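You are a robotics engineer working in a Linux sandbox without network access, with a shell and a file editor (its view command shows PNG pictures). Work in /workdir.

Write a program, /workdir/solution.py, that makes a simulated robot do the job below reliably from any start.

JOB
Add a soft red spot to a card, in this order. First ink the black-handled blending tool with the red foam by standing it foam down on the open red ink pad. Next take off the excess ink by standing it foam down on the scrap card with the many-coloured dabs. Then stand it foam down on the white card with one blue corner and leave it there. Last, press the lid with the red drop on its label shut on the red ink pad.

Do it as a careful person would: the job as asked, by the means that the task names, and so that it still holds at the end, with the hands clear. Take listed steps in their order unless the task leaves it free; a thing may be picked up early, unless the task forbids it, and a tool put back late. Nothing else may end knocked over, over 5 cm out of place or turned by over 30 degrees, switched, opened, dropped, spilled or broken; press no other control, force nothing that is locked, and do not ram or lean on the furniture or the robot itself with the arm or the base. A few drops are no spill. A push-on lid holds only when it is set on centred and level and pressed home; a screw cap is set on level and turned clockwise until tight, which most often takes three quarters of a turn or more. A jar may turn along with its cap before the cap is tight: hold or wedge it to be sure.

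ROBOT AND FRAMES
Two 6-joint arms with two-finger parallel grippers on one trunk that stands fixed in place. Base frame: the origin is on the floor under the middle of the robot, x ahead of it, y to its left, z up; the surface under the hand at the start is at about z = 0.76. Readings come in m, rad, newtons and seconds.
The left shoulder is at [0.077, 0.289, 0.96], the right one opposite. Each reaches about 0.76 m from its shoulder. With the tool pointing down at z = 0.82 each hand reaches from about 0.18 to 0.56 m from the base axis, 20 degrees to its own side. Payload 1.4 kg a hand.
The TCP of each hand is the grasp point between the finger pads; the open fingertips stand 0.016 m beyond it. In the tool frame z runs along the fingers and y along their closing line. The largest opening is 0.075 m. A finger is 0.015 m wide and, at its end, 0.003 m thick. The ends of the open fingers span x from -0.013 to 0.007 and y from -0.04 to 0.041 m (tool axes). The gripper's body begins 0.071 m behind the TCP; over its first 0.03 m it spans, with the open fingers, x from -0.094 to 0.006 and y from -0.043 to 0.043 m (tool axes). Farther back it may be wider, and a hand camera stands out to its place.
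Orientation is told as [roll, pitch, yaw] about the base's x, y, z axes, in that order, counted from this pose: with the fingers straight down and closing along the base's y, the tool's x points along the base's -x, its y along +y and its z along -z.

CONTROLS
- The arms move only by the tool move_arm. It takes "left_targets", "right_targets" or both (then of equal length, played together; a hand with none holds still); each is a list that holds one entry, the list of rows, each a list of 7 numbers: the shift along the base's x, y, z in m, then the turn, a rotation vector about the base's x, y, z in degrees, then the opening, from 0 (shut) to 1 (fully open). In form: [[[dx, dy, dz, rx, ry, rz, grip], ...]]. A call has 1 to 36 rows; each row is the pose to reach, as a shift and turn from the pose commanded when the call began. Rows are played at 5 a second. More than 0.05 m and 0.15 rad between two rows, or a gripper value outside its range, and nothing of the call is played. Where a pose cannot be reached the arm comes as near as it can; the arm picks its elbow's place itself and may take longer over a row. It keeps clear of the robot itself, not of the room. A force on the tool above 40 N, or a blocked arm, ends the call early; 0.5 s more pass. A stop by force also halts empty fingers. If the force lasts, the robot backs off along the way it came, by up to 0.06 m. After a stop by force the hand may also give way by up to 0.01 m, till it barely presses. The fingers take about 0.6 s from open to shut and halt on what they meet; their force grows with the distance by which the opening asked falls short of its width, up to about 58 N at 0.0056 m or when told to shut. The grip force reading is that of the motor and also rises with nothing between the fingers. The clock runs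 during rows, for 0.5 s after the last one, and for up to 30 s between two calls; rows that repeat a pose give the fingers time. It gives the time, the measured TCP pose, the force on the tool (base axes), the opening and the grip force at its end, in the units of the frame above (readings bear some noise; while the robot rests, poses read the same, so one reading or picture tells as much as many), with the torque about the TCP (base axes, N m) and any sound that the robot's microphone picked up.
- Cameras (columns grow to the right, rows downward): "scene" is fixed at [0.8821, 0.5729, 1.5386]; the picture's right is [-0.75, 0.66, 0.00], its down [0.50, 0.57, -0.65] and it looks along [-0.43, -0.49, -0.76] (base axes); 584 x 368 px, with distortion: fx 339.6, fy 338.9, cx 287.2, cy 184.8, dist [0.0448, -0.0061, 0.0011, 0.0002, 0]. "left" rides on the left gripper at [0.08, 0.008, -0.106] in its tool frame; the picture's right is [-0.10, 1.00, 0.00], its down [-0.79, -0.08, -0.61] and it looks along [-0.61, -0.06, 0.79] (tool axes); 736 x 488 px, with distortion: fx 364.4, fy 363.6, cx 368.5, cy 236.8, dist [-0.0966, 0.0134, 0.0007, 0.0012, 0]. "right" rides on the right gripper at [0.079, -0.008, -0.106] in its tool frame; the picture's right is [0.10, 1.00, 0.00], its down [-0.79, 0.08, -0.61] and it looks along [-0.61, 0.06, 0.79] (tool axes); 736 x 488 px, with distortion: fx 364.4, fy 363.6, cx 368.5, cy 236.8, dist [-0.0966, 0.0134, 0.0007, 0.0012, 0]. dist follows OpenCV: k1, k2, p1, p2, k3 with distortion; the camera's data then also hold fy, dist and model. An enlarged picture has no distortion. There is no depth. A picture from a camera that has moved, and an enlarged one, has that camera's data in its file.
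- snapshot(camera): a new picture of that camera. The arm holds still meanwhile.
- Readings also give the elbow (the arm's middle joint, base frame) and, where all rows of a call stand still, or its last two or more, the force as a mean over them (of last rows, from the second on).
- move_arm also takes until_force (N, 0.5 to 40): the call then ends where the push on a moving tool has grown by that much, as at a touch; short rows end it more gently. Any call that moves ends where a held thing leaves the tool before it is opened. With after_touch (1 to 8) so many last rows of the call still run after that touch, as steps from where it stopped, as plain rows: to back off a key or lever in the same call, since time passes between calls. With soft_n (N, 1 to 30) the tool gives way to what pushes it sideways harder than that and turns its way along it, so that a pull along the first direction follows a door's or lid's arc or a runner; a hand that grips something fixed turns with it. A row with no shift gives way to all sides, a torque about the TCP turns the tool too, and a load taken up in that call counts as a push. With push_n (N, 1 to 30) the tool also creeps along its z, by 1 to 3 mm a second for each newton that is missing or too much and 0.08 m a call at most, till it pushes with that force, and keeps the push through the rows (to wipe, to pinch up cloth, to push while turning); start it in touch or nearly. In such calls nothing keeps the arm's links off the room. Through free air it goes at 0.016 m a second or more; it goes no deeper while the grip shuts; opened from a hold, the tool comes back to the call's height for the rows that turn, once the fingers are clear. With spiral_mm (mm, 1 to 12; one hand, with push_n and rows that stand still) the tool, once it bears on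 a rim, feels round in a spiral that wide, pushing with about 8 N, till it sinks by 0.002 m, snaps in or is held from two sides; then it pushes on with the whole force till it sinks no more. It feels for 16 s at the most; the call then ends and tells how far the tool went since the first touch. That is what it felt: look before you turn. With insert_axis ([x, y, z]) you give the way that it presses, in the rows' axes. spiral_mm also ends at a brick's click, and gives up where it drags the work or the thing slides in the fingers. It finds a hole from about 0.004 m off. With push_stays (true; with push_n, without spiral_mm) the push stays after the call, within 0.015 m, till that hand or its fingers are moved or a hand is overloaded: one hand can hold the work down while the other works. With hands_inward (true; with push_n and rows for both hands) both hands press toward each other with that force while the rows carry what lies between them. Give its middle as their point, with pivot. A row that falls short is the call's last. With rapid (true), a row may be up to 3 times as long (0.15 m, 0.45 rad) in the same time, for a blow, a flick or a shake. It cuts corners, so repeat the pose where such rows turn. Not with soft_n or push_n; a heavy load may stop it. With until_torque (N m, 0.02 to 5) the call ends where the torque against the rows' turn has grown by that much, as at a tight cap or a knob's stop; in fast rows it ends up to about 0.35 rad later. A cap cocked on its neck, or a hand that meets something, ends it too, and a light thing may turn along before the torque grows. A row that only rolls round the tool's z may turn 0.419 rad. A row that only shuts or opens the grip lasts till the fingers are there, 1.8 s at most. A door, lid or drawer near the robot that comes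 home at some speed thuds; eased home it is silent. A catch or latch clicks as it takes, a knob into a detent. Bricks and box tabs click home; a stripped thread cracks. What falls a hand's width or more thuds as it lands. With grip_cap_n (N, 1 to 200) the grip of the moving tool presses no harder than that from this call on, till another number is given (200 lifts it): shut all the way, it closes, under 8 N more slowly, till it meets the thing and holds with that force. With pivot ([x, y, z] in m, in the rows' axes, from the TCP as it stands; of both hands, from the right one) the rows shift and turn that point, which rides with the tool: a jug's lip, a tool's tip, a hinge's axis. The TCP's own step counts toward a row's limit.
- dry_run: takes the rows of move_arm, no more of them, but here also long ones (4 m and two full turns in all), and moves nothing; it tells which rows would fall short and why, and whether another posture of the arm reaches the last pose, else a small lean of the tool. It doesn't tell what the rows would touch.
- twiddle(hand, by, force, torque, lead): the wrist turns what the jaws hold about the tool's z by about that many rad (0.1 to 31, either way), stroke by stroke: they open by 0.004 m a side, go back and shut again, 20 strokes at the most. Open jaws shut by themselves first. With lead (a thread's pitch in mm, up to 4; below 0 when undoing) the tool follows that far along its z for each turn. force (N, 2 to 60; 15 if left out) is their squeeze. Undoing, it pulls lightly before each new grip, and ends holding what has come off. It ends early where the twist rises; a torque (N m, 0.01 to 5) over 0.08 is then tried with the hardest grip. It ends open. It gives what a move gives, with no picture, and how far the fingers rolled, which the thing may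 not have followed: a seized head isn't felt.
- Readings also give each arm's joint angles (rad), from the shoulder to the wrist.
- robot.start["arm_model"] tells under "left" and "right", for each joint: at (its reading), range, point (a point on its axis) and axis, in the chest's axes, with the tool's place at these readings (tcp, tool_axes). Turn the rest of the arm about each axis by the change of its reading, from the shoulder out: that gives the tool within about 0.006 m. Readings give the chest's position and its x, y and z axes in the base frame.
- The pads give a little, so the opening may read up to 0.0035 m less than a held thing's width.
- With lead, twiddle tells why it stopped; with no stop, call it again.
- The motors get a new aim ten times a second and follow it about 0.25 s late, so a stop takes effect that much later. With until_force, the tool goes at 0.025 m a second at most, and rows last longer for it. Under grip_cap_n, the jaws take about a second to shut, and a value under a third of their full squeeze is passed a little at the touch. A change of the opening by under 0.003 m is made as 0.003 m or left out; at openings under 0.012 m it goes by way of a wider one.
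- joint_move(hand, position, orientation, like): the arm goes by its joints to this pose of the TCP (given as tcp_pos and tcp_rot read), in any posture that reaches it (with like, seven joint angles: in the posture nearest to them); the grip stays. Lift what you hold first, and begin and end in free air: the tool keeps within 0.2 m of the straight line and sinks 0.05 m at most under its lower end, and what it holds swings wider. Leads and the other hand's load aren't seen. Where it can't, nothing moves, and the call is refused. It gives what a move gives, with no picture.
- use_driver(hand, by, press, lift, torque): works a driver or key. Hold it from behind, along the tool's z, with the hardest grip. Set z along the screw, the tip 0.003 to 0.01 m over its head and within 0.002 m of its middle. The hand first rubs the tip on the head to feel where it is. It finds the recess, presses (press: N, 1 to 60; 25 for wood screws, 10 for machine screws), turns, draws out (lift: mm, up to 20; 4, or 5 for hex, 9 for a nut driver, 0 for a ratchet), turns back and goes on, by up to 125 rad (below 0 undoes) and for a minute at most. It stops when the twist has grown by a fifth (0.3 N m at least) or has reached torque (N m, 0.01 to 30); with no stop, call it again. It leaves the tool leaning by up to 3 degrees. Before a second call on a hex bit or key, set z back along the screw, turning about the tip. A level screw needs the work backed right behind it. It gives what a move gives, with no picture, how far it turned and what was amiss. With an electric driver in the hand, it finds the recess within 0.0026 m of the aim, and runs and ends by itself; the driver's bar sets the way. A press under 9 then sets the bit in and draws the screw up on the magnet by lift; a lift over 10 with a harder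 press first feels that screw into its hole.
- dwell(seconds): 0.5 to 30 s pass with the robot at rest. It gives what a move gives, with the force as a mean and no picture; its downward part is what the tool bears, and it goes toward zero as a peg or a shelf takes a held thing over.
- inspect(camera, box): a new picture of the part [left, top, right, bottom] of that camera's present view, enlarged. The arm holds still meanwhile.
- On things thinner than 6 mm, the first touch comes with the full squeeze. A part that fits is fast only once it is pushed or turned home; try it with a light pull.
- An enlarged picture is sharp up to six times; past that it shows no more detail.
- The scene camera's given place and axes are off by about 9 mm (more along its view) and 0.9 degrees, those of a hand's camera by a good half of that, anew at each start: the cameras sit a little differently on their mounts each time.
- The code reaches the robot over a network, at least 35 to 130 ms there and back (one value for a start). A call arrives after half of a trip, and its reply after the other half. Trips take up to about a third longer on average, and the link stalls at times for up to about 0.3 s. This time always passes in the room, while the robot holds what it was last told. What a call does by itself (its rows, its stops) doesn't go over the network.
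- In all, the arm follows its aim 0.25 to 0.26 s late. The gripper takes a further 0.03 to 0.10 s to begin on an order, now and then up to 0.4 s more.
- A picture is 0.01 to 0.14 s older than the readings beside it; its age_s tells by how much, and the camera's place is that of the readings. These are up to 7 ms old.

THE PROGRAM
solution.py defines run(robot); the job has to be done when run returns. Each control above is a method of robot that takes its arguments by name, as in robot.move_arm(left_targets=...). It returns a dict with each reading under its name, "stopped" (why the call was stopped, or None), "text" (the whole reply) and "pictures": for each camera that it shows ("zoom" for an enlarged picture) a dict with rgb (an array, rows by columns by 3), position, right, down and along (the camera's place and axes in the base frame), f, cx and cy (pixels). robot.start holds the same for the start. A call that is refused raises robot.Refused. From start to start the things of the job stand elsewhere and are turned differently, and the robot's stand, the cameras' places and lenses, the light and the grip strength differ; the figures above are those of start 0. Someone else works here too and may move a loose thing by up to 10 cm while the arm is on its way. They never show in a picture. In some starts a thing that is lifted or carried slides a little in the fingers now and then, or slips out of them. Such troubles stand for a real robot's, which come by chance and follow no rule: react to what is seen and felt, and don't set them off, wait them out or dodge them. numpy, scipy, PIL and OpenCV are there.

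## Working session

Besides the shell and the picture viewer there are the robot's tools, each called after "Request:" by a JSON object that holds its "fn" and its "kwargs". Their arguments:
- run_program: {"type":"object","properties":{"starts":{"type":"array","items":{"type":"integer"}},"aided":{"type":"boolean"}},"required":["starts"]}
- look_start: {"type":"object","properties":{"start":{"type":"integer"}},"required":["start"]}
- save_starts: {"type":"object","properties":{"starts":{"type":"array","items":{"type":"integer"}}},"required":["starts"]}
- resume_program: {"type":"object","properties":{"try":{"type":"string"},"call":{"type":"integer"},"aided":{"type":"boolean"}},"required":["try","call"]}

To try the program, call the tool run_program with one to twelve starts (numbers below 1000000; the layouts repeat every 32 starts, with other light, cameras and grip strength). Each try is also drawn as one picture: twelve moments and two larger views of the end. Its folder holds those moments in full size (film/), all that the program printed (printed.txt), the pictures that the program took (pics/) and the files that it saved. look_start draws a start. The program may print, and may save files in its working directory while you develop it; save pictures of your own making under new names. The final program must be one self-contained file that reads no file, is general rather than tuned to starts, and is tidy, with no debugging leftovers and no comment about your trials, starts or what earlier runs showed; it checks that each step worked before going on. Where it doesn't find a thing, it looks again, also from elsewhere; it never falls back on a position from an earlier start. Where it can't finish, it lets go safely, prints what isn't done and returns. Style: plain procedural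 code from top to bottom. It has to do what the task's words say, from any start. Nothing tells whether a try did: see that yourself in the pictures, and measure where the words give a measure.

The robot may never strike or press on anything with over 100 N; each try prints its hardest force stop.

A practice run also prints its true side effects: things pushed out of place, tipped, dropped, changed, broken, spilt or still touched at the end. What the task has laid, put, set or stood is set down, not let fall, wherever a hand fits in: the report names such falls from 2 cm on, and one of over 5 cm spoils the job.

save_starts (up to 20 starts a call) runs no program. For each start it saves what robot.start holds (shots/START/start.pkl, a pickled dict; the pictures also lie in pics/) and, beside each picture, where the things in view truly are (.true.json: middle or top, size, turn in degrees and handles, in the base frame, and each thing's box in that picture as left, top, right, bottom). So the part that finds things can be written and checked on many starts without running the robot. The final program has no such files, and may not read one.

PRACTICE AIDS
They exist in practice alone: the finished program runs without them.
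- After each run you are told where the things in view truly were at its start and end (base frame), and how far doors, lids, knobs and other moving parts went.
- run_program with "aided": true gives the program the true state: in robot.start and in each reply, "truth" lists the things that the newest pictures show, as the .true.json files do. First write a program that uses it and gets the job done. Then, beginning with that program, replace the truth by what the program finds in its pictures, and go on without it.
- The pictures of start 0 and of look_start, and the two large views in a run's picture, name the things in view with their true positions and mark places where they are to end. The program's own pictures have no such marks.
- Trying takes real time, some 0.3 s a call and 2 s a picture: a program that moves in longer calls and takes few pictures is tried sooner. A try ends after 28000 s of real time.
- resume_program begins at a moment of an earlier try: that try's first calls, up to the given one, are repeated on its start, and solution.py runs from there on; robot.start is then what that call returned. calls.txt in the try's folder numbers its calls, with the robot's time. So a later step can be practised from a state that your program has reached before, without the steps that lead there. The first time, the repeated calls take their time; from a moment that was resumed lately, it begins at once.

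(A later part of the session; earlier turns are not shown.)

Request:
{"fn": "run_program", "kwargs": {"starts": [1,2,3], "aided": true}}

```text
start 1: the program ran to its end; ended at 342 s after 275 calls; force stops 4, the hardest at 41 N; side effects: none; picture: runs/009_start1/film.png
truly, at the start (base frame, m): blending tool for red ink middle [0.362, -0.324, 0.802], turned 88.0 degrees; red ink pad middle [0.33, -0.138, 0.768], turned 171.0 degrees; scrap card with trial dabs middle [0.45, -0.41, 0.761], its own corners [[0.373, -0.366, 0.76], [0.388, -0.473, 0.76], [0.527, -0.454, 0.76], [0.512, -0.347, 0.76]], 100% lying open; white card with a blue corner middle [0.539, -0.174, 0.761], its own corners [[0.469, -0.119, 0.76], [0.469, -0.227, 0.76], [0.609, -0.228, 0.76], [0.609, -0.12, 0.76]], 100% lying open; red ink pad lid middle [0.37, -0.01, 0.767], turned -90.0 degrees; ink roller middle [0.517, -0.62, 0.767], turned -90.0 degrees; red foam pad middle [0.362, -0.324, 0.763], turned 88.0 degrees; rubber roller middle [0.584, -0.62, 0.776], turned to 1.8 degrees (shut 0.0, open 360.0); craft heat tool middle [0.546, -0.735, 0.785], turned -90.0 degrees; blue ink pad middle [0.545, -0.042, 0.768], turned -59.0 degrees; cream card middle [0.52, 0.315, 0.761], its own corners [[0.452, 0.371, 0.76], [0.448, 0.263, 0.76], [0.588, 0.258, 0.76], [0.592, 0.366, 0.76]], 100% lying open; blue ink pad lid middle [0.634, 0.001, 0.767], turned -64.0 degrees; blending tool for blue ink middle [0.553, -0.256, 0.773], turned -84.0 degrees; embosser lever middle [0.517, -0.94, 0.875], turned to -0.0 degrees (shut 0.0, open 33.0)
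truly, at the end (base frame, m): blending tool for red ink middle [0.362, -0.324, 0.802], turned 88.0 degrees; red ink pad middle [0.343, -0.109, 0.768], turned 167.0 degrees; scrap card with trial dabs middle [0.45, -0.41, 0.761], its own corners [[0.373, -0.366, 0.76], [0.388, -0.473, 0.76], [0.527, -0.454, 0.76], [0.512, -0.347, 0.76]], 100% lying open; white card with a blue corner middle [0.539, -0.174, 0.761], its own corners [[0.469, -0.119, 0.76], [0.469, -0.227, 0.76], [0.609, -0.228, 0.76], [0.609, -0.12, 0.76]], 100% lying open; red ink pad lid middle [0.343, -0.109, 0.772], turned 167.0 degrees; blue ink pad middle [0.545, -0.042, 0.768], turned -59.0 degrees; red foam pad middle [0.362, -0.324, 0.763], turned 88.0 degrees; blending tool for blue ink middle [0.553, -0.256, 0.773], turned -84.0 degrees; blue foam pad middle [0.591, -0.251, 0.779], turned -84.0 degrees; cream card middle [0.52, 0.315, 0.761], its own corners [[0.452, 0.371, 0.76], [0.448, 0.263, 0.76], [0.588, 0.258, 0.76], [0.592, 0.366, 0.76]], 100% lying open; stamping platform lid middle [0.528, 0.53, 0.773], turned to -0.5 degrees (shut 0.0, open 171.0); blue ink pad lid middle [0.634, 0.001, 0.767], turned -64.0 degrees; stamping platform middle [0.531, 0.53, 0.769], turned -90.0 degrees; yellow ink pad lid middle [0.754, -0.068, 0.772], turned -97.0 degrees; teal ink pad lid middle [0.75, -0.19, 0.772], turned -87.0 degrees; yellow ink pad middle [0.754, -0.068, 0.768], turned -97.0 degrees
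truly, parts that move: rubber roller turns from 0 (shut) to 360 (open) degrees: 1.8 at the start, 1.8 to 1.8 on the way, 1.8 at the end; embosser lever turns from 0 (shut) to 33 (open) degrees: -0 at the start, -0 to -0 on the way, -0 at the end; stamping platform lid turns from 0 (shut) to 171 (open) degrees: -0.5 at the start, -0.5 to -0.5 on the way, -0.5 at the end

start 2: the program ran to its end; ended at 320 s after 285 calls; force stops 0; side effects: none; picture: runs/009_start2/film.png
truly, at the start (base frame, m): blending tool for red ink middle [0.353, -0.305, 0.802], turned -23.0 degrees; red ink pad middle [0.419, -0.183, 0.768], turned 76.0 degrees; scrap card with trial dabs middle [0.5, -0.46, 0.761], its own corners [[0.423, -0.416, 0.76], [0.438, -0.523, 0.76], [0.577, -0.504, 0.76], [0.562, -0.397, 0.76]], 100% lying open; white card with a blue corner middle [0.589, -0.224, 0.761], its own corners [[0.519, -0.169, 0.76], [0.519, -0.277, 0.76], [0.659, -0.278, 0.76], [0.659, -0.17, 0.76]], 100% lying open; red foam pad middle [0.353, -0.305, 0.763], turned -23.0 degrees; red ink pad lid middle [0.42, -0.06, 0.767], turned -90.0 degrees; blue ink pad middle [0.595, -0.092, 0.768], turned -59.0 degrees; blending tool for blue ink middle [0.603, -0.306, 0.773], turned -84.0 degrees; blue foam pad middle [0.641, -0.301, 0.779], turned -84.0 degrees; blue ink pad lid middle [0.684, -0.049, 0.767], turned -64.0 degrees; cream card middle [0.57, 0.265, 0.761], its own corners [[0.502, 0.321, 0.76], [0.498, 0.213, 0.76], [0.638, 0.208, 0.76], [0.642, 0.316, 0.76]], 100% lying open
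truly, at the end (base frame, m): blending tool for red ink middle [0.353, -0.305, 0.802], turned -23.0 degrees; red ink pad middle [0.384, -0.178, 0.768], turned 78.0 degrees; scrap card with trial dabs middle [0.5, -0.46, 0.761], its own corners [[0.423, -0.416, 0.76], [0.438, -0.523, 0.76], [0.577, -0.504, 0.76], [0.562, -0.397, 0.76]], 100% lying open; white card with a blue corner middle [0.589, -0.224, 0.761], its own corners [[0.519, -0.169, 0.76], [0.519, -0.277, 0.76], [0.659, -0.278, 0.76], [0.659, -0.17, 0.76]], 100% lying open; red ink pad lid middle [0.384, -0.178, 0.773], turned -100.0 degrees; red foam pad middle [0.353, -0.305, 0.763], turned -23.0 degrees; blue ink pad middle [0.595, -0.092, 0.768], turned -59.0 degrees; stamping platform lid middle [0.578, 0.48, 0.773], turned to -0.5 degrees (shut 0.0, open 171.0); stamping platform middle [0.581, 0.48, 0.769], turned -90.0 degrees; cream card middle [0.57, 0.265, 0.761], its own corners [[0.502, 0.321, 0.76], [0.498, 0.213, 0.76], [0.638, 0.208, 0.76], [0.642, 0.316, 0.76]], 100% lying open; blending tool for blue ink middle [0.603, -0.306, 0.773], turned -84.0 degrees; blue foam pad middle [0.641, -0.301, 0.779], turned -84.0 degrees; blue ink pad lid middle [0.684, -0.049, 0.767], turned -64.0 degrees
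truly, parts that move: stamping platform lid turns from 0 (shut) to 171 (open) degrees: -0.5 at the start, -0.5 to -0.5 on the way, -0.5 at the end

start 3: the program ran to its end; ended at 319 s after 249 calls; force stops 0; side effects: none; picture: runs/009_start3/film.png
truly, at the start (base frame, m): blending tool for red ink middle [0.4, -0.319, 0.802], turned 118.0 degrees; red ink pad middle [0.446, -0.186, 0.768], turned 162.0 degrees; scrap card with trial dabs middle [0.5, -0.46, 0.761], its own corners [[0.423, -0.416, 0.76], [0.438, -0.523, 0.76], [0.577, -0.504, 0.76], [0.562, -0.397, 0.76]], 100% lying open; white card with a blue corner middle [0.589, -0.224, 0.761], its own corners [[0.519, -0.169, 0.76], [0.519, -0.277, 0.76], [0.659, -0.278, 0.76], [0.659, -0.17, 0.76]], 100% lying open; red foam pad middle [0.4, -0.319, 0.763], turned 118.0 degrees; red ink pad lid middle [0.42, -0.06, 0.767], turned -90.0 degrees; blending tool for blue ink middle [0.603, -0.306, 0.773], turned -84.0 degrees; blue ink pad middle [0.595, -0.092, 0.768], turned -59.0 degrees; blue foam pad middle [0.641, -0.301, 0.779], turned -84.0 degrees; blue ink pad lid middle [0.684, -0.049, 0.767], turned -64.0 degrees; cream card middle [0.57, 0.265, 0.761], its own corners [[0.502, 0.321, 0.76], [0.498, 0.213, 0.76], [0.638, 0.208, 0.76], [0.642, 0.316, 0.76]], 100% lying open
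truly, at the end (base frame, m): blending tool for red ink middle [0.4, -0.319, 0.802], turned 118.0 degrees; red ink pad middle [0.445, -0.187, 0.768], turned 164.0 degrees; scrap card with trial dabs middle [0.5, -0.46, 0.761], its own corners [[0.423, -0.416, 0.76], [0.438, -0.523, 0.76], [0.577, -0.504, 0.76], [0.562, -0.397, 0.76]], 100% lying open; white card with a blue corner middle [0.589, -0.224, 0.761], its own corners [[0.519, -0.169, 0.76], [0.519, -0.277, 0.76], [0.659, -0.278, 0.76], [0.659, -0.17, 0.76]], 100% lying open; red ink pad lid middle [0.445, -0.187, 0.772], turned 164.0 degrees; red foam pad middle [0.4, -0.319, 0.763], turned 118.0 degrees; blue ink pad middle [0.595, -0.092, 0.768], turned -59.0 degrees; blending tool for blue ink middle [0.603, -0.306, 0.773], turned -84.0 degrees; blue foam pad middle [0.641, -0.301, 0.779], turned -84.0 degrees; blue ink pad lid middle [0.684, -0.049, 0.767], turned -64.0 degrees; stamping platform lid middle [0.578, 0.48, 0.773], turned to -0.5 degrees (shut 0.0, open 171.0); stamping platform middle [0.581, 0.48, 0.769], turned -90.0 degrees; teal ink pad lid middle [0.8, -0.24, 0.772], turned -87.0 degrees; teal ink pad middle [0.8, -0.24, 0.768], turned -87.0 degrees; yellow ink pad lid middle [0.804, -0.118, 0.772], turned -97.0 degrees; cream card middle [0.57, 0.265, 0.761], its own corners [[0.502, 0.321, 0.76], [0.498, 0.213, 0.76], [0.638, 0.208, 0.76], [0.642, 0.316, 0.76]], 100% lying open
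truly, parts that move: stamping platform lid turns from 0 (shut) to 171 (open) degrees: -0.5 at the start, -0.5 to -0.5 on the way, -0.5 at the end
```

```bash
cd /workdir; cat dev/main.py
```

```text
"""Ink the red blending tool, blot it, stand it on the white card and shut the red ink pad.

The right arm does the job by its hand camera. Things are found by their colours and then
measured by fitting their outlines. Since they lie level on the table, these measures also
show how far the true hand lies from its readings. Poses are 4 x 4 matrices; lengths are in m.
"""
from types import SimpleNamespace

import cv2
import numpy as np
from numpy.linalg import inv, norm
from scipy.ndimage import map_coordinates
from scipy.optimize import least_squares
from scipy.spatial.transform import Rotation

TOOL, PAD, LID = "red blending tool", "red ink pad", "red lid"
SCRAP, CARD = "scrap card", "white card"

TABLE_Z = 0.76
FELT_Z = 0.0155                     # the ink felt over the table
SEAT_Z = 0.0047                     # the pad's flange, on which the shut lid sits
TIP_Z = 0.019                       # where the fingertips touch, beyond the TCP
CLEAR_Z = TABLE_Z + 0.135           # the TCP when the empty hand crosses the table
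CARRY_Z = TABLE_Z + 0.038           # the underside of a carried thing
FULL_GAP = 0.075
OPEN_GAP = {TOOL: 0.052, LID: FULL_GAP}
HELD_GAP = {TOOL: (0.026, 0.034), LID: (0.058, 0.071)}
GRIP_HEIGHT = {TOOL: 0.007, LID: 0.0025}                # the fingertips over a thing's underside
LEANS = {TOOL: (20, 25, 15, 30, 10, 35, 5, 0, 40), LID: (0, 10, 20, 30, -10)}
FINGERS_DOWN = np.diag([-1.0, 1.0, -1.0])
LEFT_PARK = np.array([0.28, 0.42, 0.97])
LOOKOUTS = [((0.27, -0.27, 0.99), 0, 0), ((0.33, -0.42, 0.98), -20, 10),     # tip, yaw, lean
            ((0.40, -0.26, 0.98), 5, 20), ((0.33, -0.12, 0.98), 30, 5),
            ((0.42, -0.06, 0.96), 25, 25), ((0.22, -0.20, 0.96), 10, -10),
            ((0.24, -0.48, 0.96), -25, -5), ((0.42, -0.44, 0.96), -15, 25)]


# ---------------------------------------------------------------- poses and shapes

def frame(place=(0, 0, 0), turn=(0, 0, 0)):
    """The pose with this place and rotation vector."""
    pose = np.eye(4)
    pose[:3, :3] = Rotation.from_rotvec(turn).as_matrix()
    pose[:3, 3] = place
    return pose


def apply(pose, points):
    return np.asarray(points) @ pose[:3, :3].T + pose[:3, 3]


def turn_of(pose):
    return Rotation.from_matrix(pose[:3, :3]).as_rotvec()


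def yaw_of(pose):
    return np.arctan2(pose[1, 0], pose[0, 0])


def tilt_of(pose):
    return np.degrees(np.arccos(np.clip(pose[2, 2], -1, 1)))


def resting(pose, height):
    """The level pose at this height over the same spot."""
    return frame((*pose[:2, 3], height), (0, 0, yaw_of(pose)))


def shifted(pose, by):
    return frame(by) @ pose


def tcp_pose(place, angles):
    """The TCP's pose from a place and [roll, pitch, yaw] as the robot tells them."""
    pose = frame(place)
    pose[:3, :3] = Rotation.from_euler("xyz", angles).as_matrix() @ FINGERS_DOWN
    return pose


def hand_at(tip, yaw, lean):
    """The hand with its fingertips at tip, facing yaw, the fingers leaning forward (degrees)."""
    return tcp_pose(tip, np.radians([0, -lean, yaw])) @ frame((0, 0, -TIP_Z))


def rounded(half_x, half_y, radius, *heights, per_corner=6):
    """Points round a rectangle with rounded corners, at each of the heights."""
    angles = np.linspace(0, np.pi / 2, per_corner) + np.pi / 2 * np.arange(4)[:, None]
    x = np.array([[1], [-1], [-1], [1]]) * (half_x - radius) + radius * np.cos(angles)
    y = np.array([[1], [1], [-1], [-1]]) * (half_y - radius) + radius * np.sin(angles)
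    return np.vstack([np.c_[x.ravel(), y.ravel(), np.full(x.size, z)] for z in heights])


def ring(radius, *heights, count=32):
    angles = np.arange(count) * 2 * np.pi / count
    return np.vstack([np.c_[radius * np.cos(angles), radius * np.sin(angles), np.full(count, z)] for z in heights])


def border(half_x, half_y, z):
    """Twelve points along the sides of a rectangle."""
    marks = [(x, y) for x in (-1, -0.4, 0.4, 1) for y in (-1, -0.4, 0.4, 1) if 1 in (abs(x), abs(y))]
    return np.array([(x * half_x, y * half_y, z) for x, y in marks])


FELT = rounded(0.0375, 0.0244, 0.0015, 0.011, FELT_Z)
PAD_SHELL = np.vstack([rounded(0.048, 0.0345, 0.007, 0, SEAT_Z), FELT])
LABEL = rounded(0.04043, 0.02666, 0.0031, 0.014)
LID_SHELL = np.vstack([rounded(0.048, 0.0345, 0.0067, 0, 0.0041), rounded(0.045, 0.0308, 0.0053, 0.0138)])
SHEET = rounded(0.07, 0.054, 0.0002, 0.0005, per_corner=2)
BULB = np.vstack([ring(r / 1000, z / 1000) for r, z in [
    (5, 46), (6.5, 52), (7.4, 58), (8.3, 63), (8.65, 67), (8.65, 70), (7.9, 73), (6.2, 75.7),
    (3.6, 77.4), (0.5, 78.2)]])
FINGER = np.array([(5, 0, 16), (5, 2.5, 16), (-4, 0, 16), (-62, 0, -30), (-75, 0, -70),
                   (6, 23, -45), (6, 27, -66), (6, 0, -70)]) / 1000
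PALM = np.array([(0.006, y, z) for y in (-0.07, 0.07) for z in (-0.063, -0.1)])
TIP_MARKS = np.array([(0.0048, -0.0388, 0.016), (0.0048, 0.0388, 0.016)])

# The convex parts of each thing: the picture layer that falls off at a part's outline, the
# part's points, and the heights between which that outline is a clear edge.
OUTLINES = {
    TOOL: [("light", ring(0.01525, 0.009, 0.0253), (0, 0.0092)),
           ("shade", ring(0.00845, 0.0253, 0.026), (0, 0.0254)), ("shade", BULB, (0.047, 1))],
    PAD: [("redness", FELT, (FELT_Z - 0.0001, 1)), ("shade", PAD_SHELL, (-1, SEAT_Z + 0.0001))],
    LID: [("light", LABEL, (-1, 1)), ("shade", LID_SHELL, (-1, 1))],
    SCRAP: [("peak", SHEET, (-1, 1))],
    CARD: [("peak", SHEET, (-1, 1))],
}
BODIES = {TOOL: [ring(0.016, 0, 0.0253), np.vstack([BULB, ring(0.005, 0.025)])],
          LID: [LID_SHELL]}

# The colours by which each thing is known, and where they lie on it.
SHEET_COLOURS = [("paper", np.vstack([[(0.03, 0, 0)], border(0.05, 0.038, 0), border(0.065, 0.049, 0)])),
                 ("no paper", np.vstack([border(0.076, 0.06, 0), border(0.088, 0.072, 0)]))]
COLOURS = {
    TOOL: [("dark", np.array([(0, 0, z) for z in (0.064, 0.071, 0.056, 0.048, 0.04, 0.028)])),
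           ("wood", ring(0.012, 0.0253, count=12)), ("no dark", ring(0.016, 0.066, count=12)),
           ("near red", ring(0.012, 0.002, count=6))],
    PAD: [("red", np.vstack([[(0.026, 0, FELT_Z)], border(0.034, 0.021, FELT_Z)])),
          ("dark", border(0.043, 0.03, 0.007))],
    LID: [("red", np.vstack([[(0, 0, 0)], ring(0.007, 0, count=6)]) + (0.024, 0, 0.014)),
          ("plain", border(0.038, 0.024, 0.014)), ("dark", border(0.044, 0.03, 0.012))],
    SCRAP: SHEET_COLOURS + [("dab", np.array([(0.05, -0.036, 0), (0.035, 0, 0), (0.046, 0.028, 0), (0.04, 0.01, 0)])),
                            ("no dab", border(0.02, 0.038, 0) - (0.035, 0, 0))],
    CARD: SHEET_COLOURS + [("near blue", np.array([(0.065, -0.049, 0)])),
                           ("no dab", border(0.05, 0.038, 0))],
}


# ---------------------------------------------------------------- the arm

def joint_effects(s, angles, read):
    """How each error of the arm shifts and turns the hand: joints, arm's foot, camera mount."""
    model, chain, columns = s.arm_model, s.chest, []
    for point, axis, at, angle in zip(model["point"], model["axis"], model["at"], angles):
        if any(axis):
            direction = chain[:3, :3] @ axis
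            columns.append(np.r_[np.cross(direction, read[:3, 3] - apply(chain, point)), direction])
            chain = chain @ frame(point, np.multiply(axis, angle - at)) @ frame(np.negative(point))
    mount = np.vstack([np.zeros((3, 3)), read[:3, :3]])
    return np.hstack([np.transpose(columns), np.eye(6)[:, :3], mount])


def corrected(read, error):
    """A pose shifted by error[:3] and turned on the spot by error[3:]."""
    return frame(read[:3, 3] + error[:3], error[3:]) @ frame(-read[:3, 3]) @ read


def take_readings(s, reply):
    s.reply = reply
    s.read = tcp_pose(reply["right_tcp_pos"], reply["right_tcp_rot"])
    s.effects = joint_effects(s, reply["right_joint angles"], s.read)
    s.gap = reply["right_finger_gap"]


def hand(s):
    """Where the hand truly is, as far as known."""
    return corrected(s.read, s.effects @ s.errors)


def rows_to(s, goals, step, turn_step=0.12):
    """Rows through the true hand poses in goals. The wrist never turns round by the back."""
    def coordinates(pose):
        return np.r_[pose[:3, 3], Rotation.from_matrix(pose[:3, :3] @ FINGERS_DOWN).as_euler("xyz")]

    rows, begin = [], coordinates(s.read)
    for goal in goals:
        end = coordinates(corrected(goal, -s.effects @ s.errors))
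        count = int(min(35, max(norm((end - begin)[:3]) / step, norm((end - begin)[3:]) / turn_step) + 1))
        for k in range(1, count + 1):
            now = begin + (end - begin) * k / count
            turn = turn_of(tcp_pose(now[:3], now[3:]) @ inv(s.read))
            rows.append([*(now[:3] - s.read[:3, 3]).tolist(), *np.degrees(turn).tolist(), s.opening])
        begin = end
    return rows


def play(s, rows, **options):
    take_readings(s, s.robot.move_arm(right_targets=[rows], **options))
    return not s.reply["stopped"]


def move(s, goal, step=0.03):
    rows = rows_to(s, [goal], step)
    return play(s, rows + rows[-1:])


def miss(pose, goal):
    """The distance and the angle (degrees) between two poses."""
    return norm(pose[:3, 3] - goal[:3, 3]), np.degrees(norm(turn_of(inv(pose) @ goal)))


def settle(s, goal, step=0.018):
    """Move to goal, and once or twice more for what the soft joints fall short by."""
    for _ in range(3):
        distance, angle = miss(hand(s), goal)
        if (distance > 0.008 or angle > 3) and not move(s, goal, step):
            return False
    return True


def lower(s, goal, stride):
    """Go down to goal in strides that each make up for the error sideways. False if blocked."""
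    for _ in range(20):
        above = hand(s)[2, 3] - goal[2, 3]
        if above < 0.001 + stride / 10:
            return True
        if not move(s, shifted(goal, (0, 0, max(0, above - stride))), 0.01) or s.reply["right_ft_force"][2] > 10:
            break
    return False


def push(s, force):
    """Creep straight down, or back up, until the hand pushes with this force."""
    return play(s, [[0, 0, 0, 0, 0, 0, s.opening]] * 15, push_n=force, insert_axis=[0, 0, -1])


def rise(s):
    """Lift the empty hand clear of all that stands on the table."""
    for _ in range(3):
        if hand(s)[2, 3] < CLEAR_Z - 0.012:
            move(s, shifted(hand(s), (0, 0, CLEAR_Z - hand(s)[2, 3])), 0.02)


def travel(s, goal):
    """Take the empty hand to goal, or over it, above all that stands on the table."""
    rise(s)
    return move(s, shifted(goal, (0, 0, max(0, CLEAR_Z - goal[2, 3]))), 0.035)


def set_grip(s, gap, **options):
    s.opening = gap / FULL_GAP
    return play(s, [[0, 0, 0, 0, 0, 0, s.opening]] * 3, **options)


def reachable(s, goals):
    rows = rows_to(s, goals, 1.0, 1.2)
    return "would fall short" not in s.robot.dry_run(right_targets=[rows])["text"]


def bearing(s, place):
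    """The direction of a place from the right shoulder, in degrees."""
    x, y = (np.asarray(place) - apply(s.chest, s.arm_model["point"][0]))[:2]
    return np.degrees(np.arctan2(y, x))


# ---------------------------------------------------------------- seeing

def lens_pose(picture):
    axes = np.transpose([picture["right"], picture["down"], picture["along"]])
    return frame(picture["position"], Rotation.from_matrix(axes).as_rotvec())


def project(picture, points):
    """The pixels of points that are given in the camera's frame."""
    depth = np.maximum(points[..., 2], 0.005)
    x, y = points[..., 0] / depth, points[..., 1] / depth
    k1, k2, p1, p2, k3 = picture["dist"]
    r2 = x * x + y * y
    scale = 1 + r2 * (k1 + r2 * (k2 + r2 * k3))
    return np.stack([picture["cx"] + picture["f"] * (x * scale + 2 * p1 * x * y + p2 * (r2 + 2 * x * x)),
                     picture["cy"] + picture["fy"] * (y * scale + 2 * p2 * x * y + p1 * (r2 + 2 * y * y))], -1)


def pixel_values(layer, pixels):
    """A yes-or-no layer at these pixels; no outside of the picture."""
    size = np.array(layer.shape[::-1])
    at = np.rint(np.clip(pixels, -1, size)).astype(int) + 1
    return np.pad(layer, 1)[at[..., 1], at[..., 0]]


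def sample(layer, pixels):
    return map_coordinates(layer, [pixels[..., 1], pixels[..., 0]], order=1, mode="nearest")


def grown(layer, pixels):
    disc = cv2.getStructuringElement(cv2.MORPH_ELLIPSE, (2 * pixels + 1, 2 * pixels + 1))
    return cv2.dilate(layer.astype(np.uint8), disc) > 0


def covered(picture, solids):
    """The pixels that these convex solids (in the camera's frame) cover, with a margin."""
    layer = np.zeros(picture["rgb"].shape[:2], np.uint8)
    for solid in solids:
        pixels = np.clip(project(picture, solid), -2000, 2000).astype(np.int32)
        cv2.fillConvexPoly(layer, cv2.convexHull(pixels), 1)
    return grown(layer, 4)


def make_view(s, shot):
    """Add to a shot the part that the hand leaves free, and layers of brightness and colour."""
    fingers = [(FINGER + (0, shot.gap / 2, 0)) * (1, side, 1) for side in (-1, 1)]
    free = ~covered(shot.picture, [apply(inv(s.mount), solid) for solid in fingers + [PALM]])
    rgb = cv2.GaussianBlur(shot.picture["rgb"].astype(np.float32), (0, 0), 0.8)
    r, g, b = rgb[..., 0], rgb[..., 1], rgb[..., 2]
    top = rgb.max(2)
    table_r, table_g, _ = np.median(rgb[:len(rgb) // 2], axis=(0, 1))
    red, dark, paper = (r > 1.8 * g) & (r > 0.6 * table_r), top < 0.6 * table_r, top > 1.6 * table_r
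    dab = paper & (rgb.min(2) < 0.68 * top)
    layers = {"light": r, "shade": -r, "redness": r - g, "peak": top, "red": red, "dark": dark,
              "no dark": ~dark, "plain": ~dark & ~red, "paper": paper, "no paper": ~paper,
              "dab": dab, "no dab": ~dab, "wood": (g > 1.15 * table_g) & (b < 0.86 * g),
              "near red": grown((r > 1.6 * g) & ~dark, 8), "near blue": grown(paper & (b > 1.06 * r), 8)}
    return SimpleNamespace(shot=shot, picture=shot.picture, free=free, layers=layers)


def take_shot(s):
    picture = s.robot.snapshot(camera="right")["pictures"]["right"]
    s.read = lens_pose(picture) @ inv(s.told_mount)
    return SimpleNamespace(picture=picture, read=s.read, effects=s.effects, gap=s.gap)


def take_view(s):
    return make_view(s, take_shot(s))


def camera(s, shot):
    return corrected(shot.read, shot.effects @ s.errors) @ s.mount


def calibrate_mount(s, shots):
    """Find where the camera sits on the hand from the two open fingertips in its pictures."""
    picture = shots[0].picture
    still = np.median([cv2.GaussianBlur(shot.picture["rgb"][..., 0], (0, 0), 0.7) for shot in shots], axis=0)
    tips = []
    for column, row in project(picture, apply(inv(s.told_mount), TIP_MARKS)).astype(int):
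        window = still[row - 60:row + 90, column - 70:column + 70]
        threshold = (np.percentile(window[-30:], 20) + np.median(window[:30])) / 2 + 3
        _, labels = cv2.connectedComponents((window < threshold).astype(np.uint8))
        rows, columns = np.nonzero(labels == np.bincount(labels[-1])[1:].argmax() + 1)
< truncated lines 350-394 >
...r yaw in np.radians(np.arange(0, 1 if upright_tool else 360, 10)):
        turn = frame(turn=(0, 0, yaw)) @ frame(-anchor)
        places, scores = grid, np.zeros(len(grid))
        for layer, points in groups:
            pixels = project(view.picture, apply(to_camera, places[:, None] + apply(turn, points)))
            share = pixel_values(layer, pixels).mean(1)
            places, scores = places[share >= 0.5], (scores + share)[share >= 0.5]
        if len(scores) and scores.max() > best_score:
            best_score = scores.max()
            best = frame(places[scores.argmax()]) @ turn @ rest
    return best


def outline(picture, pose, points, heights):
    """Points along a convex part's outline, with their pixels and outward normals."""
    pixels = project(picture, apply(pose, points))
    flat = apply(pose, points)
    hull = cv2.convexHull((flat[:, :2] / np.maximum(flat[:, 2:], 0.005)).astype(np.float32), returnPoints=False)[:, 0]
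    hull = np.r_[hull, hull[0]]
    lengths = np.r_[0, np.cumsum(np.minimum(norm(np.diff(pixels[hull], axis=0), axis=1), 2000))]
    along = np.arange(0, lengths[-1] - 0.2, 3.0)
    here, ahead = [np.transpose([np.interp(along + d, lengths, c) for c in points[hull].T]) for d in (0, 0.2)]
    pixels = project(picture, apply(pose, here))
    normals = (project(picture, apply(pose, ahead)) - pixels)[:, ::-1] * (1, -1)
    keep = (heights[0] < here[:, 2]) & (here[:, 2] < heights[1])
    return here[keep], pixels[keep], (normals / (norm(normals, axis=1)[:, None] + 1e-9))[keep]


def find_edges(layer, pixels, normals, reach):
    """Where along each normal, within reach pixels, the layer falls most steeply, and by how much."""
    steps = np.arange(-np.ceil(reach) - 1, np.ceil(reach) + 1.1, 0.5)
    values = sample(layer, pixels[:, None] + normals[:, None] * steps[:, None])
    fall = values[:, :-2] - values[:, 2:]
    k = fall[:, 1:-1].argmax(1) + 1
    before, peak, after = (fall[np.arange(len(k)), k + d] for d in (-1, 0, 1))
    between = np.clip(0.5 * (before - after) / np.minimum(before - 2 * peak + after, -1e-6), -1, 1)
    return pixels + normals * (steps[k + 1] + 0.5 * between)[:, None], peak


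def best_shift(view, name, pose, free):
    """The small level shift of a thing that puts most of its outline on edges."""
    shifts = np.mgrid[-0.008:0.0081:0.001, -0.008:0.0081:0.001, 0:1].reshape(3, -1).T
    scores = -norm(shifts, axis=1)
    for layer, points, heights in OUTLINES[name]:
        points, pixels, normals = outline(view.picture, pose, points, heights)
        shown = pixel_values(free, pixels)
        pixels = project(view.picture, apply(pose, points[shown] + shifts[:, None]))
        inside, outside = (sample(view.layers[layer], pixels + side * normals[shown]) for side in (-1.5, 1.5))
        scores = scores + np.clip(inside - outside, -10, 25).sum(1)
    return shifts[scores.argmax()]


def fit_outline(s, view, name, guess, free, doubt):
    """Refine a thing's guessed pose by its edges. Gives a sight, or None if they don't bear it out."""
    picture, first = view.picture, inv(camera(s, view.shot)) @ guess
    first = first @ frame(best_shift(view, name, first, free))
    stiffness = np.diag(1 / np.square([0.02, 0.02, 0.003 * doubt, 0.017 * doubt, 0.017 * doubt, 0.2]))
    change = np.zeros(6)

    def posed(by):
        return first @ frame(by[:3], by[3:])

    for reach in (0.004, 0.003, 0.003, 0.002, 0.001, 0.0005):
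        reach = max(2, reach * picture["f"] / norm(first[:3, 3]))
        parts, whole = [], 0
        for layer, points, heights in OUTLINES[name]:
            points, pixels, normals = outline(picture, posed(change), points, heights)
            shown = pixel_values(free, pixels)
            whole += len(shown)
            edges, steepness = find_edges(view.layers[layer], pixels[shown], normals[shown], reach)
            parts.append((points[shown], normals[shown], edges, steepness > 2.5))
        points, normals, edges, sharp = map(np.concatenate, zip(*parts))
        if sharp.sum() < 20:
            return None

        def offsets(by):
            return ((project(picture, apply(posed(by), points)) - edges) * normals).sum(1)

        for _ in range(3):
            off = offsets(change)
            slopes = np.array([offsets(change + d) - off for d in 1e-6 * np.eye(6)]) / 1e-6
            weighted = slopes * sharp / (1 + (4 * off / reach) ** 2) * 400 / reach / len(off)
            change -= np.linalg.solve(weighted @ slopes.T + stiffness, weighted @ off + stiffness @ change)
    match = np.mean(sharp & (np.abs(offsets(change)) < 1))
    if match < 0.75 or len(points) < 0.3 * whole:
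        return None
    return SimpleNamespace(name=name, shot=view.shot, pose=posed(change), shown=len(points) / whole, match=match)


def where(s, name):
    """A thing's pose in the base frame when it was last seen."""
    return camera(s, s.seen[name].shot) @ s.seen[name].pose


def free_of(s, view, names):
    """The part of a view that neither the hand nor these things cover."""
    to_camera = inv(camera(s, view.shot))
    poses = {name: inv(s.mount) @ s.grasp if name == s.held else to_camera @ where(s, name) for name in names}
    return view.free & ~covered(view.picture, [apply(poses[name], solid) for name in names for solid in BODIES[name]])


def see(s, view, name, doubt=1):
    """Look for a thing in a view: where it was last seen, then round about."""
    free = free_of(s, view, [other for other in BODIES if other != name and other in s.seen])
    sight, around = None, None
    if name in s.seen:
        last = where(s, name) if name in s.handled else resting(where(s, name), TABLE_Z)
        sight, around = fit_outline(s, view, name, last, free, doubt), last[:3, 3]
    for height in (0, FELT_Z) if name in s.handled else (0,):
        guess = None if sight else search(s, view, name, frame((0, 0, TABLE_Z + height)), around)
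        if guess is not None:
            sight = fit_outline(s, view, name, guess, free, 4 if name in s.handled else doubt)
    if sight is None:
        return False
    s.seen[name] = sight
    if name != TOOL and name not in s.handled and sight.shown > 0.75:
        s.sights.append(sight)
        calibrate_arm(s)
    return True


def see_held(s, view):
    """Measure how the held thing sits in the hand."""
    sight = fit_outline(s, view, s.held, camera(s, view.shot) @ inv(s.mount) @ s.grasp, view.free, 2)
    if sight is not None:
        s.seen[s.held], s.grasp = sight, s.mount @ sight.pose
    return sight is not None


def survey(s):
    """Look over the table from above, calibrate the camera and the arm, and find all five things."""
    shots, mounted = [], False
    for tip, yaw, lean in LOOKOUTS:
        move(s, hand_at(tip, yaw, lean), 0.04)
        shots.append(take_shot(s))
        if len(shots) < 4:
            continue
        fresh = shots[-1:] if mounted else shots
        mounted = mounted or calibrate_mount(s, shots)
        for shot in fresh if mounted else []:
            view = make_view(s, shot)
            for name in (SCRAP, CARD, PAD, LID, TOOL):
                see(s, view, name, doubt=4)
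        if len(s.seen) == len(OUTLINES):
            return
    raise RuntimeError("not found: " + ", ".join(name for name in OUTLINES if name not in s.seen))


def start_state(robot):
    start = robot.start
    s = SimpleNamespace(robot=robot, arm_model=start["arm_model"]["right"], chest=frame(start["chest position"]),
                        errors=np.zeros(12), opening=1.0, seen={}, sights=[], held=None, grasp=None,
                        handled=set())
    s.chest[:3, :3] = np.transpose(start["chest axes"])
    take_readings(s, start)
    s.mount = s.told_mount = inv(s.read) @ lens_pose(start["pictures"]["right"])
    return s


def park_left(robot):
    way = LEFT_PARK - robot.start["left_tcp_pos"]
    count = int(norm(way) / 0.04) + 1
    robot.move_arm(left_targets=[[[*(way * k / count).tolist(), 0, 0, 0, 1] for k in range(1, count + 1)]])


# ---------------------------------------------------------------- handling

def place_of(s, name):
    return where(s, name)[:3, 3]


def find(s, name):
    """Look for a thing from above, beginning at the lookout that best shows its last place."""
    def off_centre(lookout):
        x, y, z = apply(inv(lookout @ s.mount), place_of(s, name))
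        return np.hypot(x / 2, y + 0.3 * z)

    set_grip(s, FULL_GAP)
    for lookout in sorted((hand_at(*lookout) for lookout in LOOKOUTS), key=off_centre):
        travel(s, lookout)
        if see(s, take_view(s), name):
            return
    raise RuntimeError("not found: " + name)


def seat_on(s, name, target):
    """The pose in which the tool or the lid rests on the target."""
    height = 0.0005 if target != PAD else FELT_Z if name == TOOL else SEAT_Z
    return resting(where(s, target), place_of(s, target)[2] + height)


def heading(s, name, pose):
    """The yaw of a hand on this thing: away from the shoulder, but along the lid's long side."""
    ahead = bearing(s, pose[:3, 3])
    return ahead if name == TOOL else ahead + (np.degrees(yaw_of(pose)) - ahead + 90) % 180 - 90


def grip_on(s, name, pose, lean):
    """The hand that grips the tool by its wooden disc, or the lid across its rim."""
    level_grip = hand_at(pose[:3, 3] + (0, 0, GRIP_HEIGHT[name]), heading(s, name, pose), lean)
    return pose @ inv(resting(pose, pose[2, 3])) @ level_grip


def holding_at(s, pose, height):
    """The hand that holds its load level at this height over pose."""
    grip = inv(s.grasp)
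    yaw = np.radians(heading(s, s.held, pose)) - np.arctan2(-grip[0, 1], grip[1, 1])
    if s.held == LID:
        yaw = yaw_of(pose) + np.pi * np.round((yaw - yaw_of(pose)) / np.pi)
    return frame((*pose[:2, 3], height), (0, 0, yaw)) @ grip


def choose_lean(s, name, target):
    """A lean of the hand with which the arm reaches both the thing and its seat on the target."""
    poses = (where(s, name), seat_on(s, name, target))
    for lean in LEANS[name]:
        if reachable(s, [shifted(grip_on(s, name, pose, lean), (0.008, 0, up))
                         for pose in poses for up in (0.04, 0)]):
            return lean
    raise RuntimeError(f"the arm can't take the {name} to the {target}")


def holds(s, view):
    low, high = HELD_GAP[s.held]
    return low < s.gap < high and see_held(s, view)


def hover(s, name, goal_for):
    """Go to goal_for(the thing's pose) and look, until the thing is seen where it was expected."""
    for _ in range(3):
        before = where(s, name)
        if not (travel(s, goal_for(before)) and settle(s, goal_for(before)) and see(s, take_view(s), name)):
            return False
        if miss(where(s, name), before)[0] < 0.015:
            return True
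    return False


def pick(s, name, target):
    """Go down to a thing, looking again on the way, and grip it. False if it isn't in the hand."""
    lean = choose_lean(s, name, target)
    set_grip(s, OPEN_GAP[name])
    if not hover(s, name, lambda pose: shifted(grip_on(s, name, pose, lean), (0, 0, 0.1))):
        return False
    for up, stride in ((0.03, 0.025), (0, 0.008)):
        before = where(s, name)
        if not lower(s, shifted(grip_on(s, name, before, lean), (0, 0, up)), stride):
            return False
        if not see(s, take_view(s), name) or miss(where(s, name), before)[0] > 0.008:
            return False
    set_grip(s, 0, grip_cap_n=22)
    s.held, s.grasp = name, inv(hand(s)) @ where(s, name)
    s.handled.add(name)
    return holds(s, take_view(s))


def glance_at(s, target):
    """Carry the load to spots by the target until the target shows. False if it doesn't."""
    spots = [(0, 0), (0.08, 0)] if s.held == TOOL else []
    spots += [(0, 0.085), (0, -0.085), (0.09, 0.085), (0.09, -0.085), (-0.08, 0.085), (-0.08, -0.085)]
    over = holding_at(s, seat_on(s, s.held, target), CARRY_Z)
    sideways = over[:3, 1] * (1, 1, 0)
    goals = [shifted(over, back * np.cross(sideways, (0, 0, -1)) + side * sideways) for back, side in spots]
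    if s.held == LID:
        goals[:2] = sorted(goals[:2], key=lambda goal: miss(goal, hand(s))[0])
        goals = [goal for goal in goals if norm((goal[:3, 3] - place_of(s, TOOL))[:2]) > 0.11]
    for goal in goals:
        if not move(s, goal, 0.018):
            return False
        view = take_view(s)
        if not holds(s, view):
            return False
        if see(s, view, target):
            return True
    return False


def set_on(s, target):
    """Lift the load, carry it low to the target and set it on its seat. It stays in the hand."""
    name = s.held
    if not (settle(s, holding_at(s, where(s, name), CARRY_Z)) and holds(s, take_view(s)) and glance_at(s, target)):
        return False
    seat = seat_on(s, name, target)
    if not (settle(s, holding_at(s, seat, CARRY_Z)) and holds(s, take_view(s))):
        return False
    lower(s, holding_at(s, seat, seat[2, 3] + 0.004), 0.005 if name == LID else 0.01)
    return push(s, 2) and holds(s, take_view(s)) and miss(where(s, name), seat)[0] < 0.01


def let_go(s):
    """Open the fingers and lift the hand clear."""
    if s.held:
        set_grip(s, OPEN_GAP[s.held])
        s.held = None
    rise(s)


def press_lid(s):
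    """Press the middle of the lid with the fingertips. True if it snaps shut."""
    lean = np.degrees(np.arcsin(hand(s)[2, 0])) * -1
    set_grip(s, 0.02)
    lid = where(s, LID)
    touch = hand_at(lid[:3, 3] + (0, 0, 0.014), heading(s, LID, lid), lean)
    lower(s, shifted(touch, (0, 0, 0.03)), 0.03)
    lower(s, shifted(touch, (0, 0, 0.004)), 0.01)
    push(s, 30)
    snapped = "snap" in str(s.reply.get("heard"))
    push(s, 1)
    rise(s)
    set_grip(s, FULL_GAP)
    return snapped


# ---------------------------------------------------------------- the job

def tool_stands_on(s, target):
    view = take_view(s)
    if not (see(s, view, TOOL) and see(s, view, target)):
        return False
    foot = inv(seat_on(s, TOOL, target)) @ where(s, TOOL)
    room = (0.018, 0.008, 0.01) if target == PAD else (0.025, 0.025, 0.012)
    return tilt_of(foot) < 8 and all(np.abs(foot[:3, 3]) < room)


def stand_tool_on(s, target):
    for _ in range(6):
        placed = pick(s, TOOL, target) and set_on(s, target)
        let_go(s)
        if placed and tool_stands_on(s, target):
            return
        print("again")
        find(s, target)
        find(s, TOOL)
    raise RuntimeError("the tool doesn't stand on the " + target)


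def shut_pad(s):
    for _ in range(6):
        find(s, PAD)
        placed = pick(s, LID, PAD) and set_on(s, PAD)
        let_go(s)
        if placed and see(s, take_view(s), LID) and press_lid(s):
            return
        print("again")
        find(s, LID)
    raise RuntimeError("the lid isn't shut")


def run(robot):
    s = start_state(robot)
    park_left(robot)
    survey(s)
    for target in (PAD, SCRAP, CARD):
        stand_tool_on(s, target)
    shut_pad(s)
```

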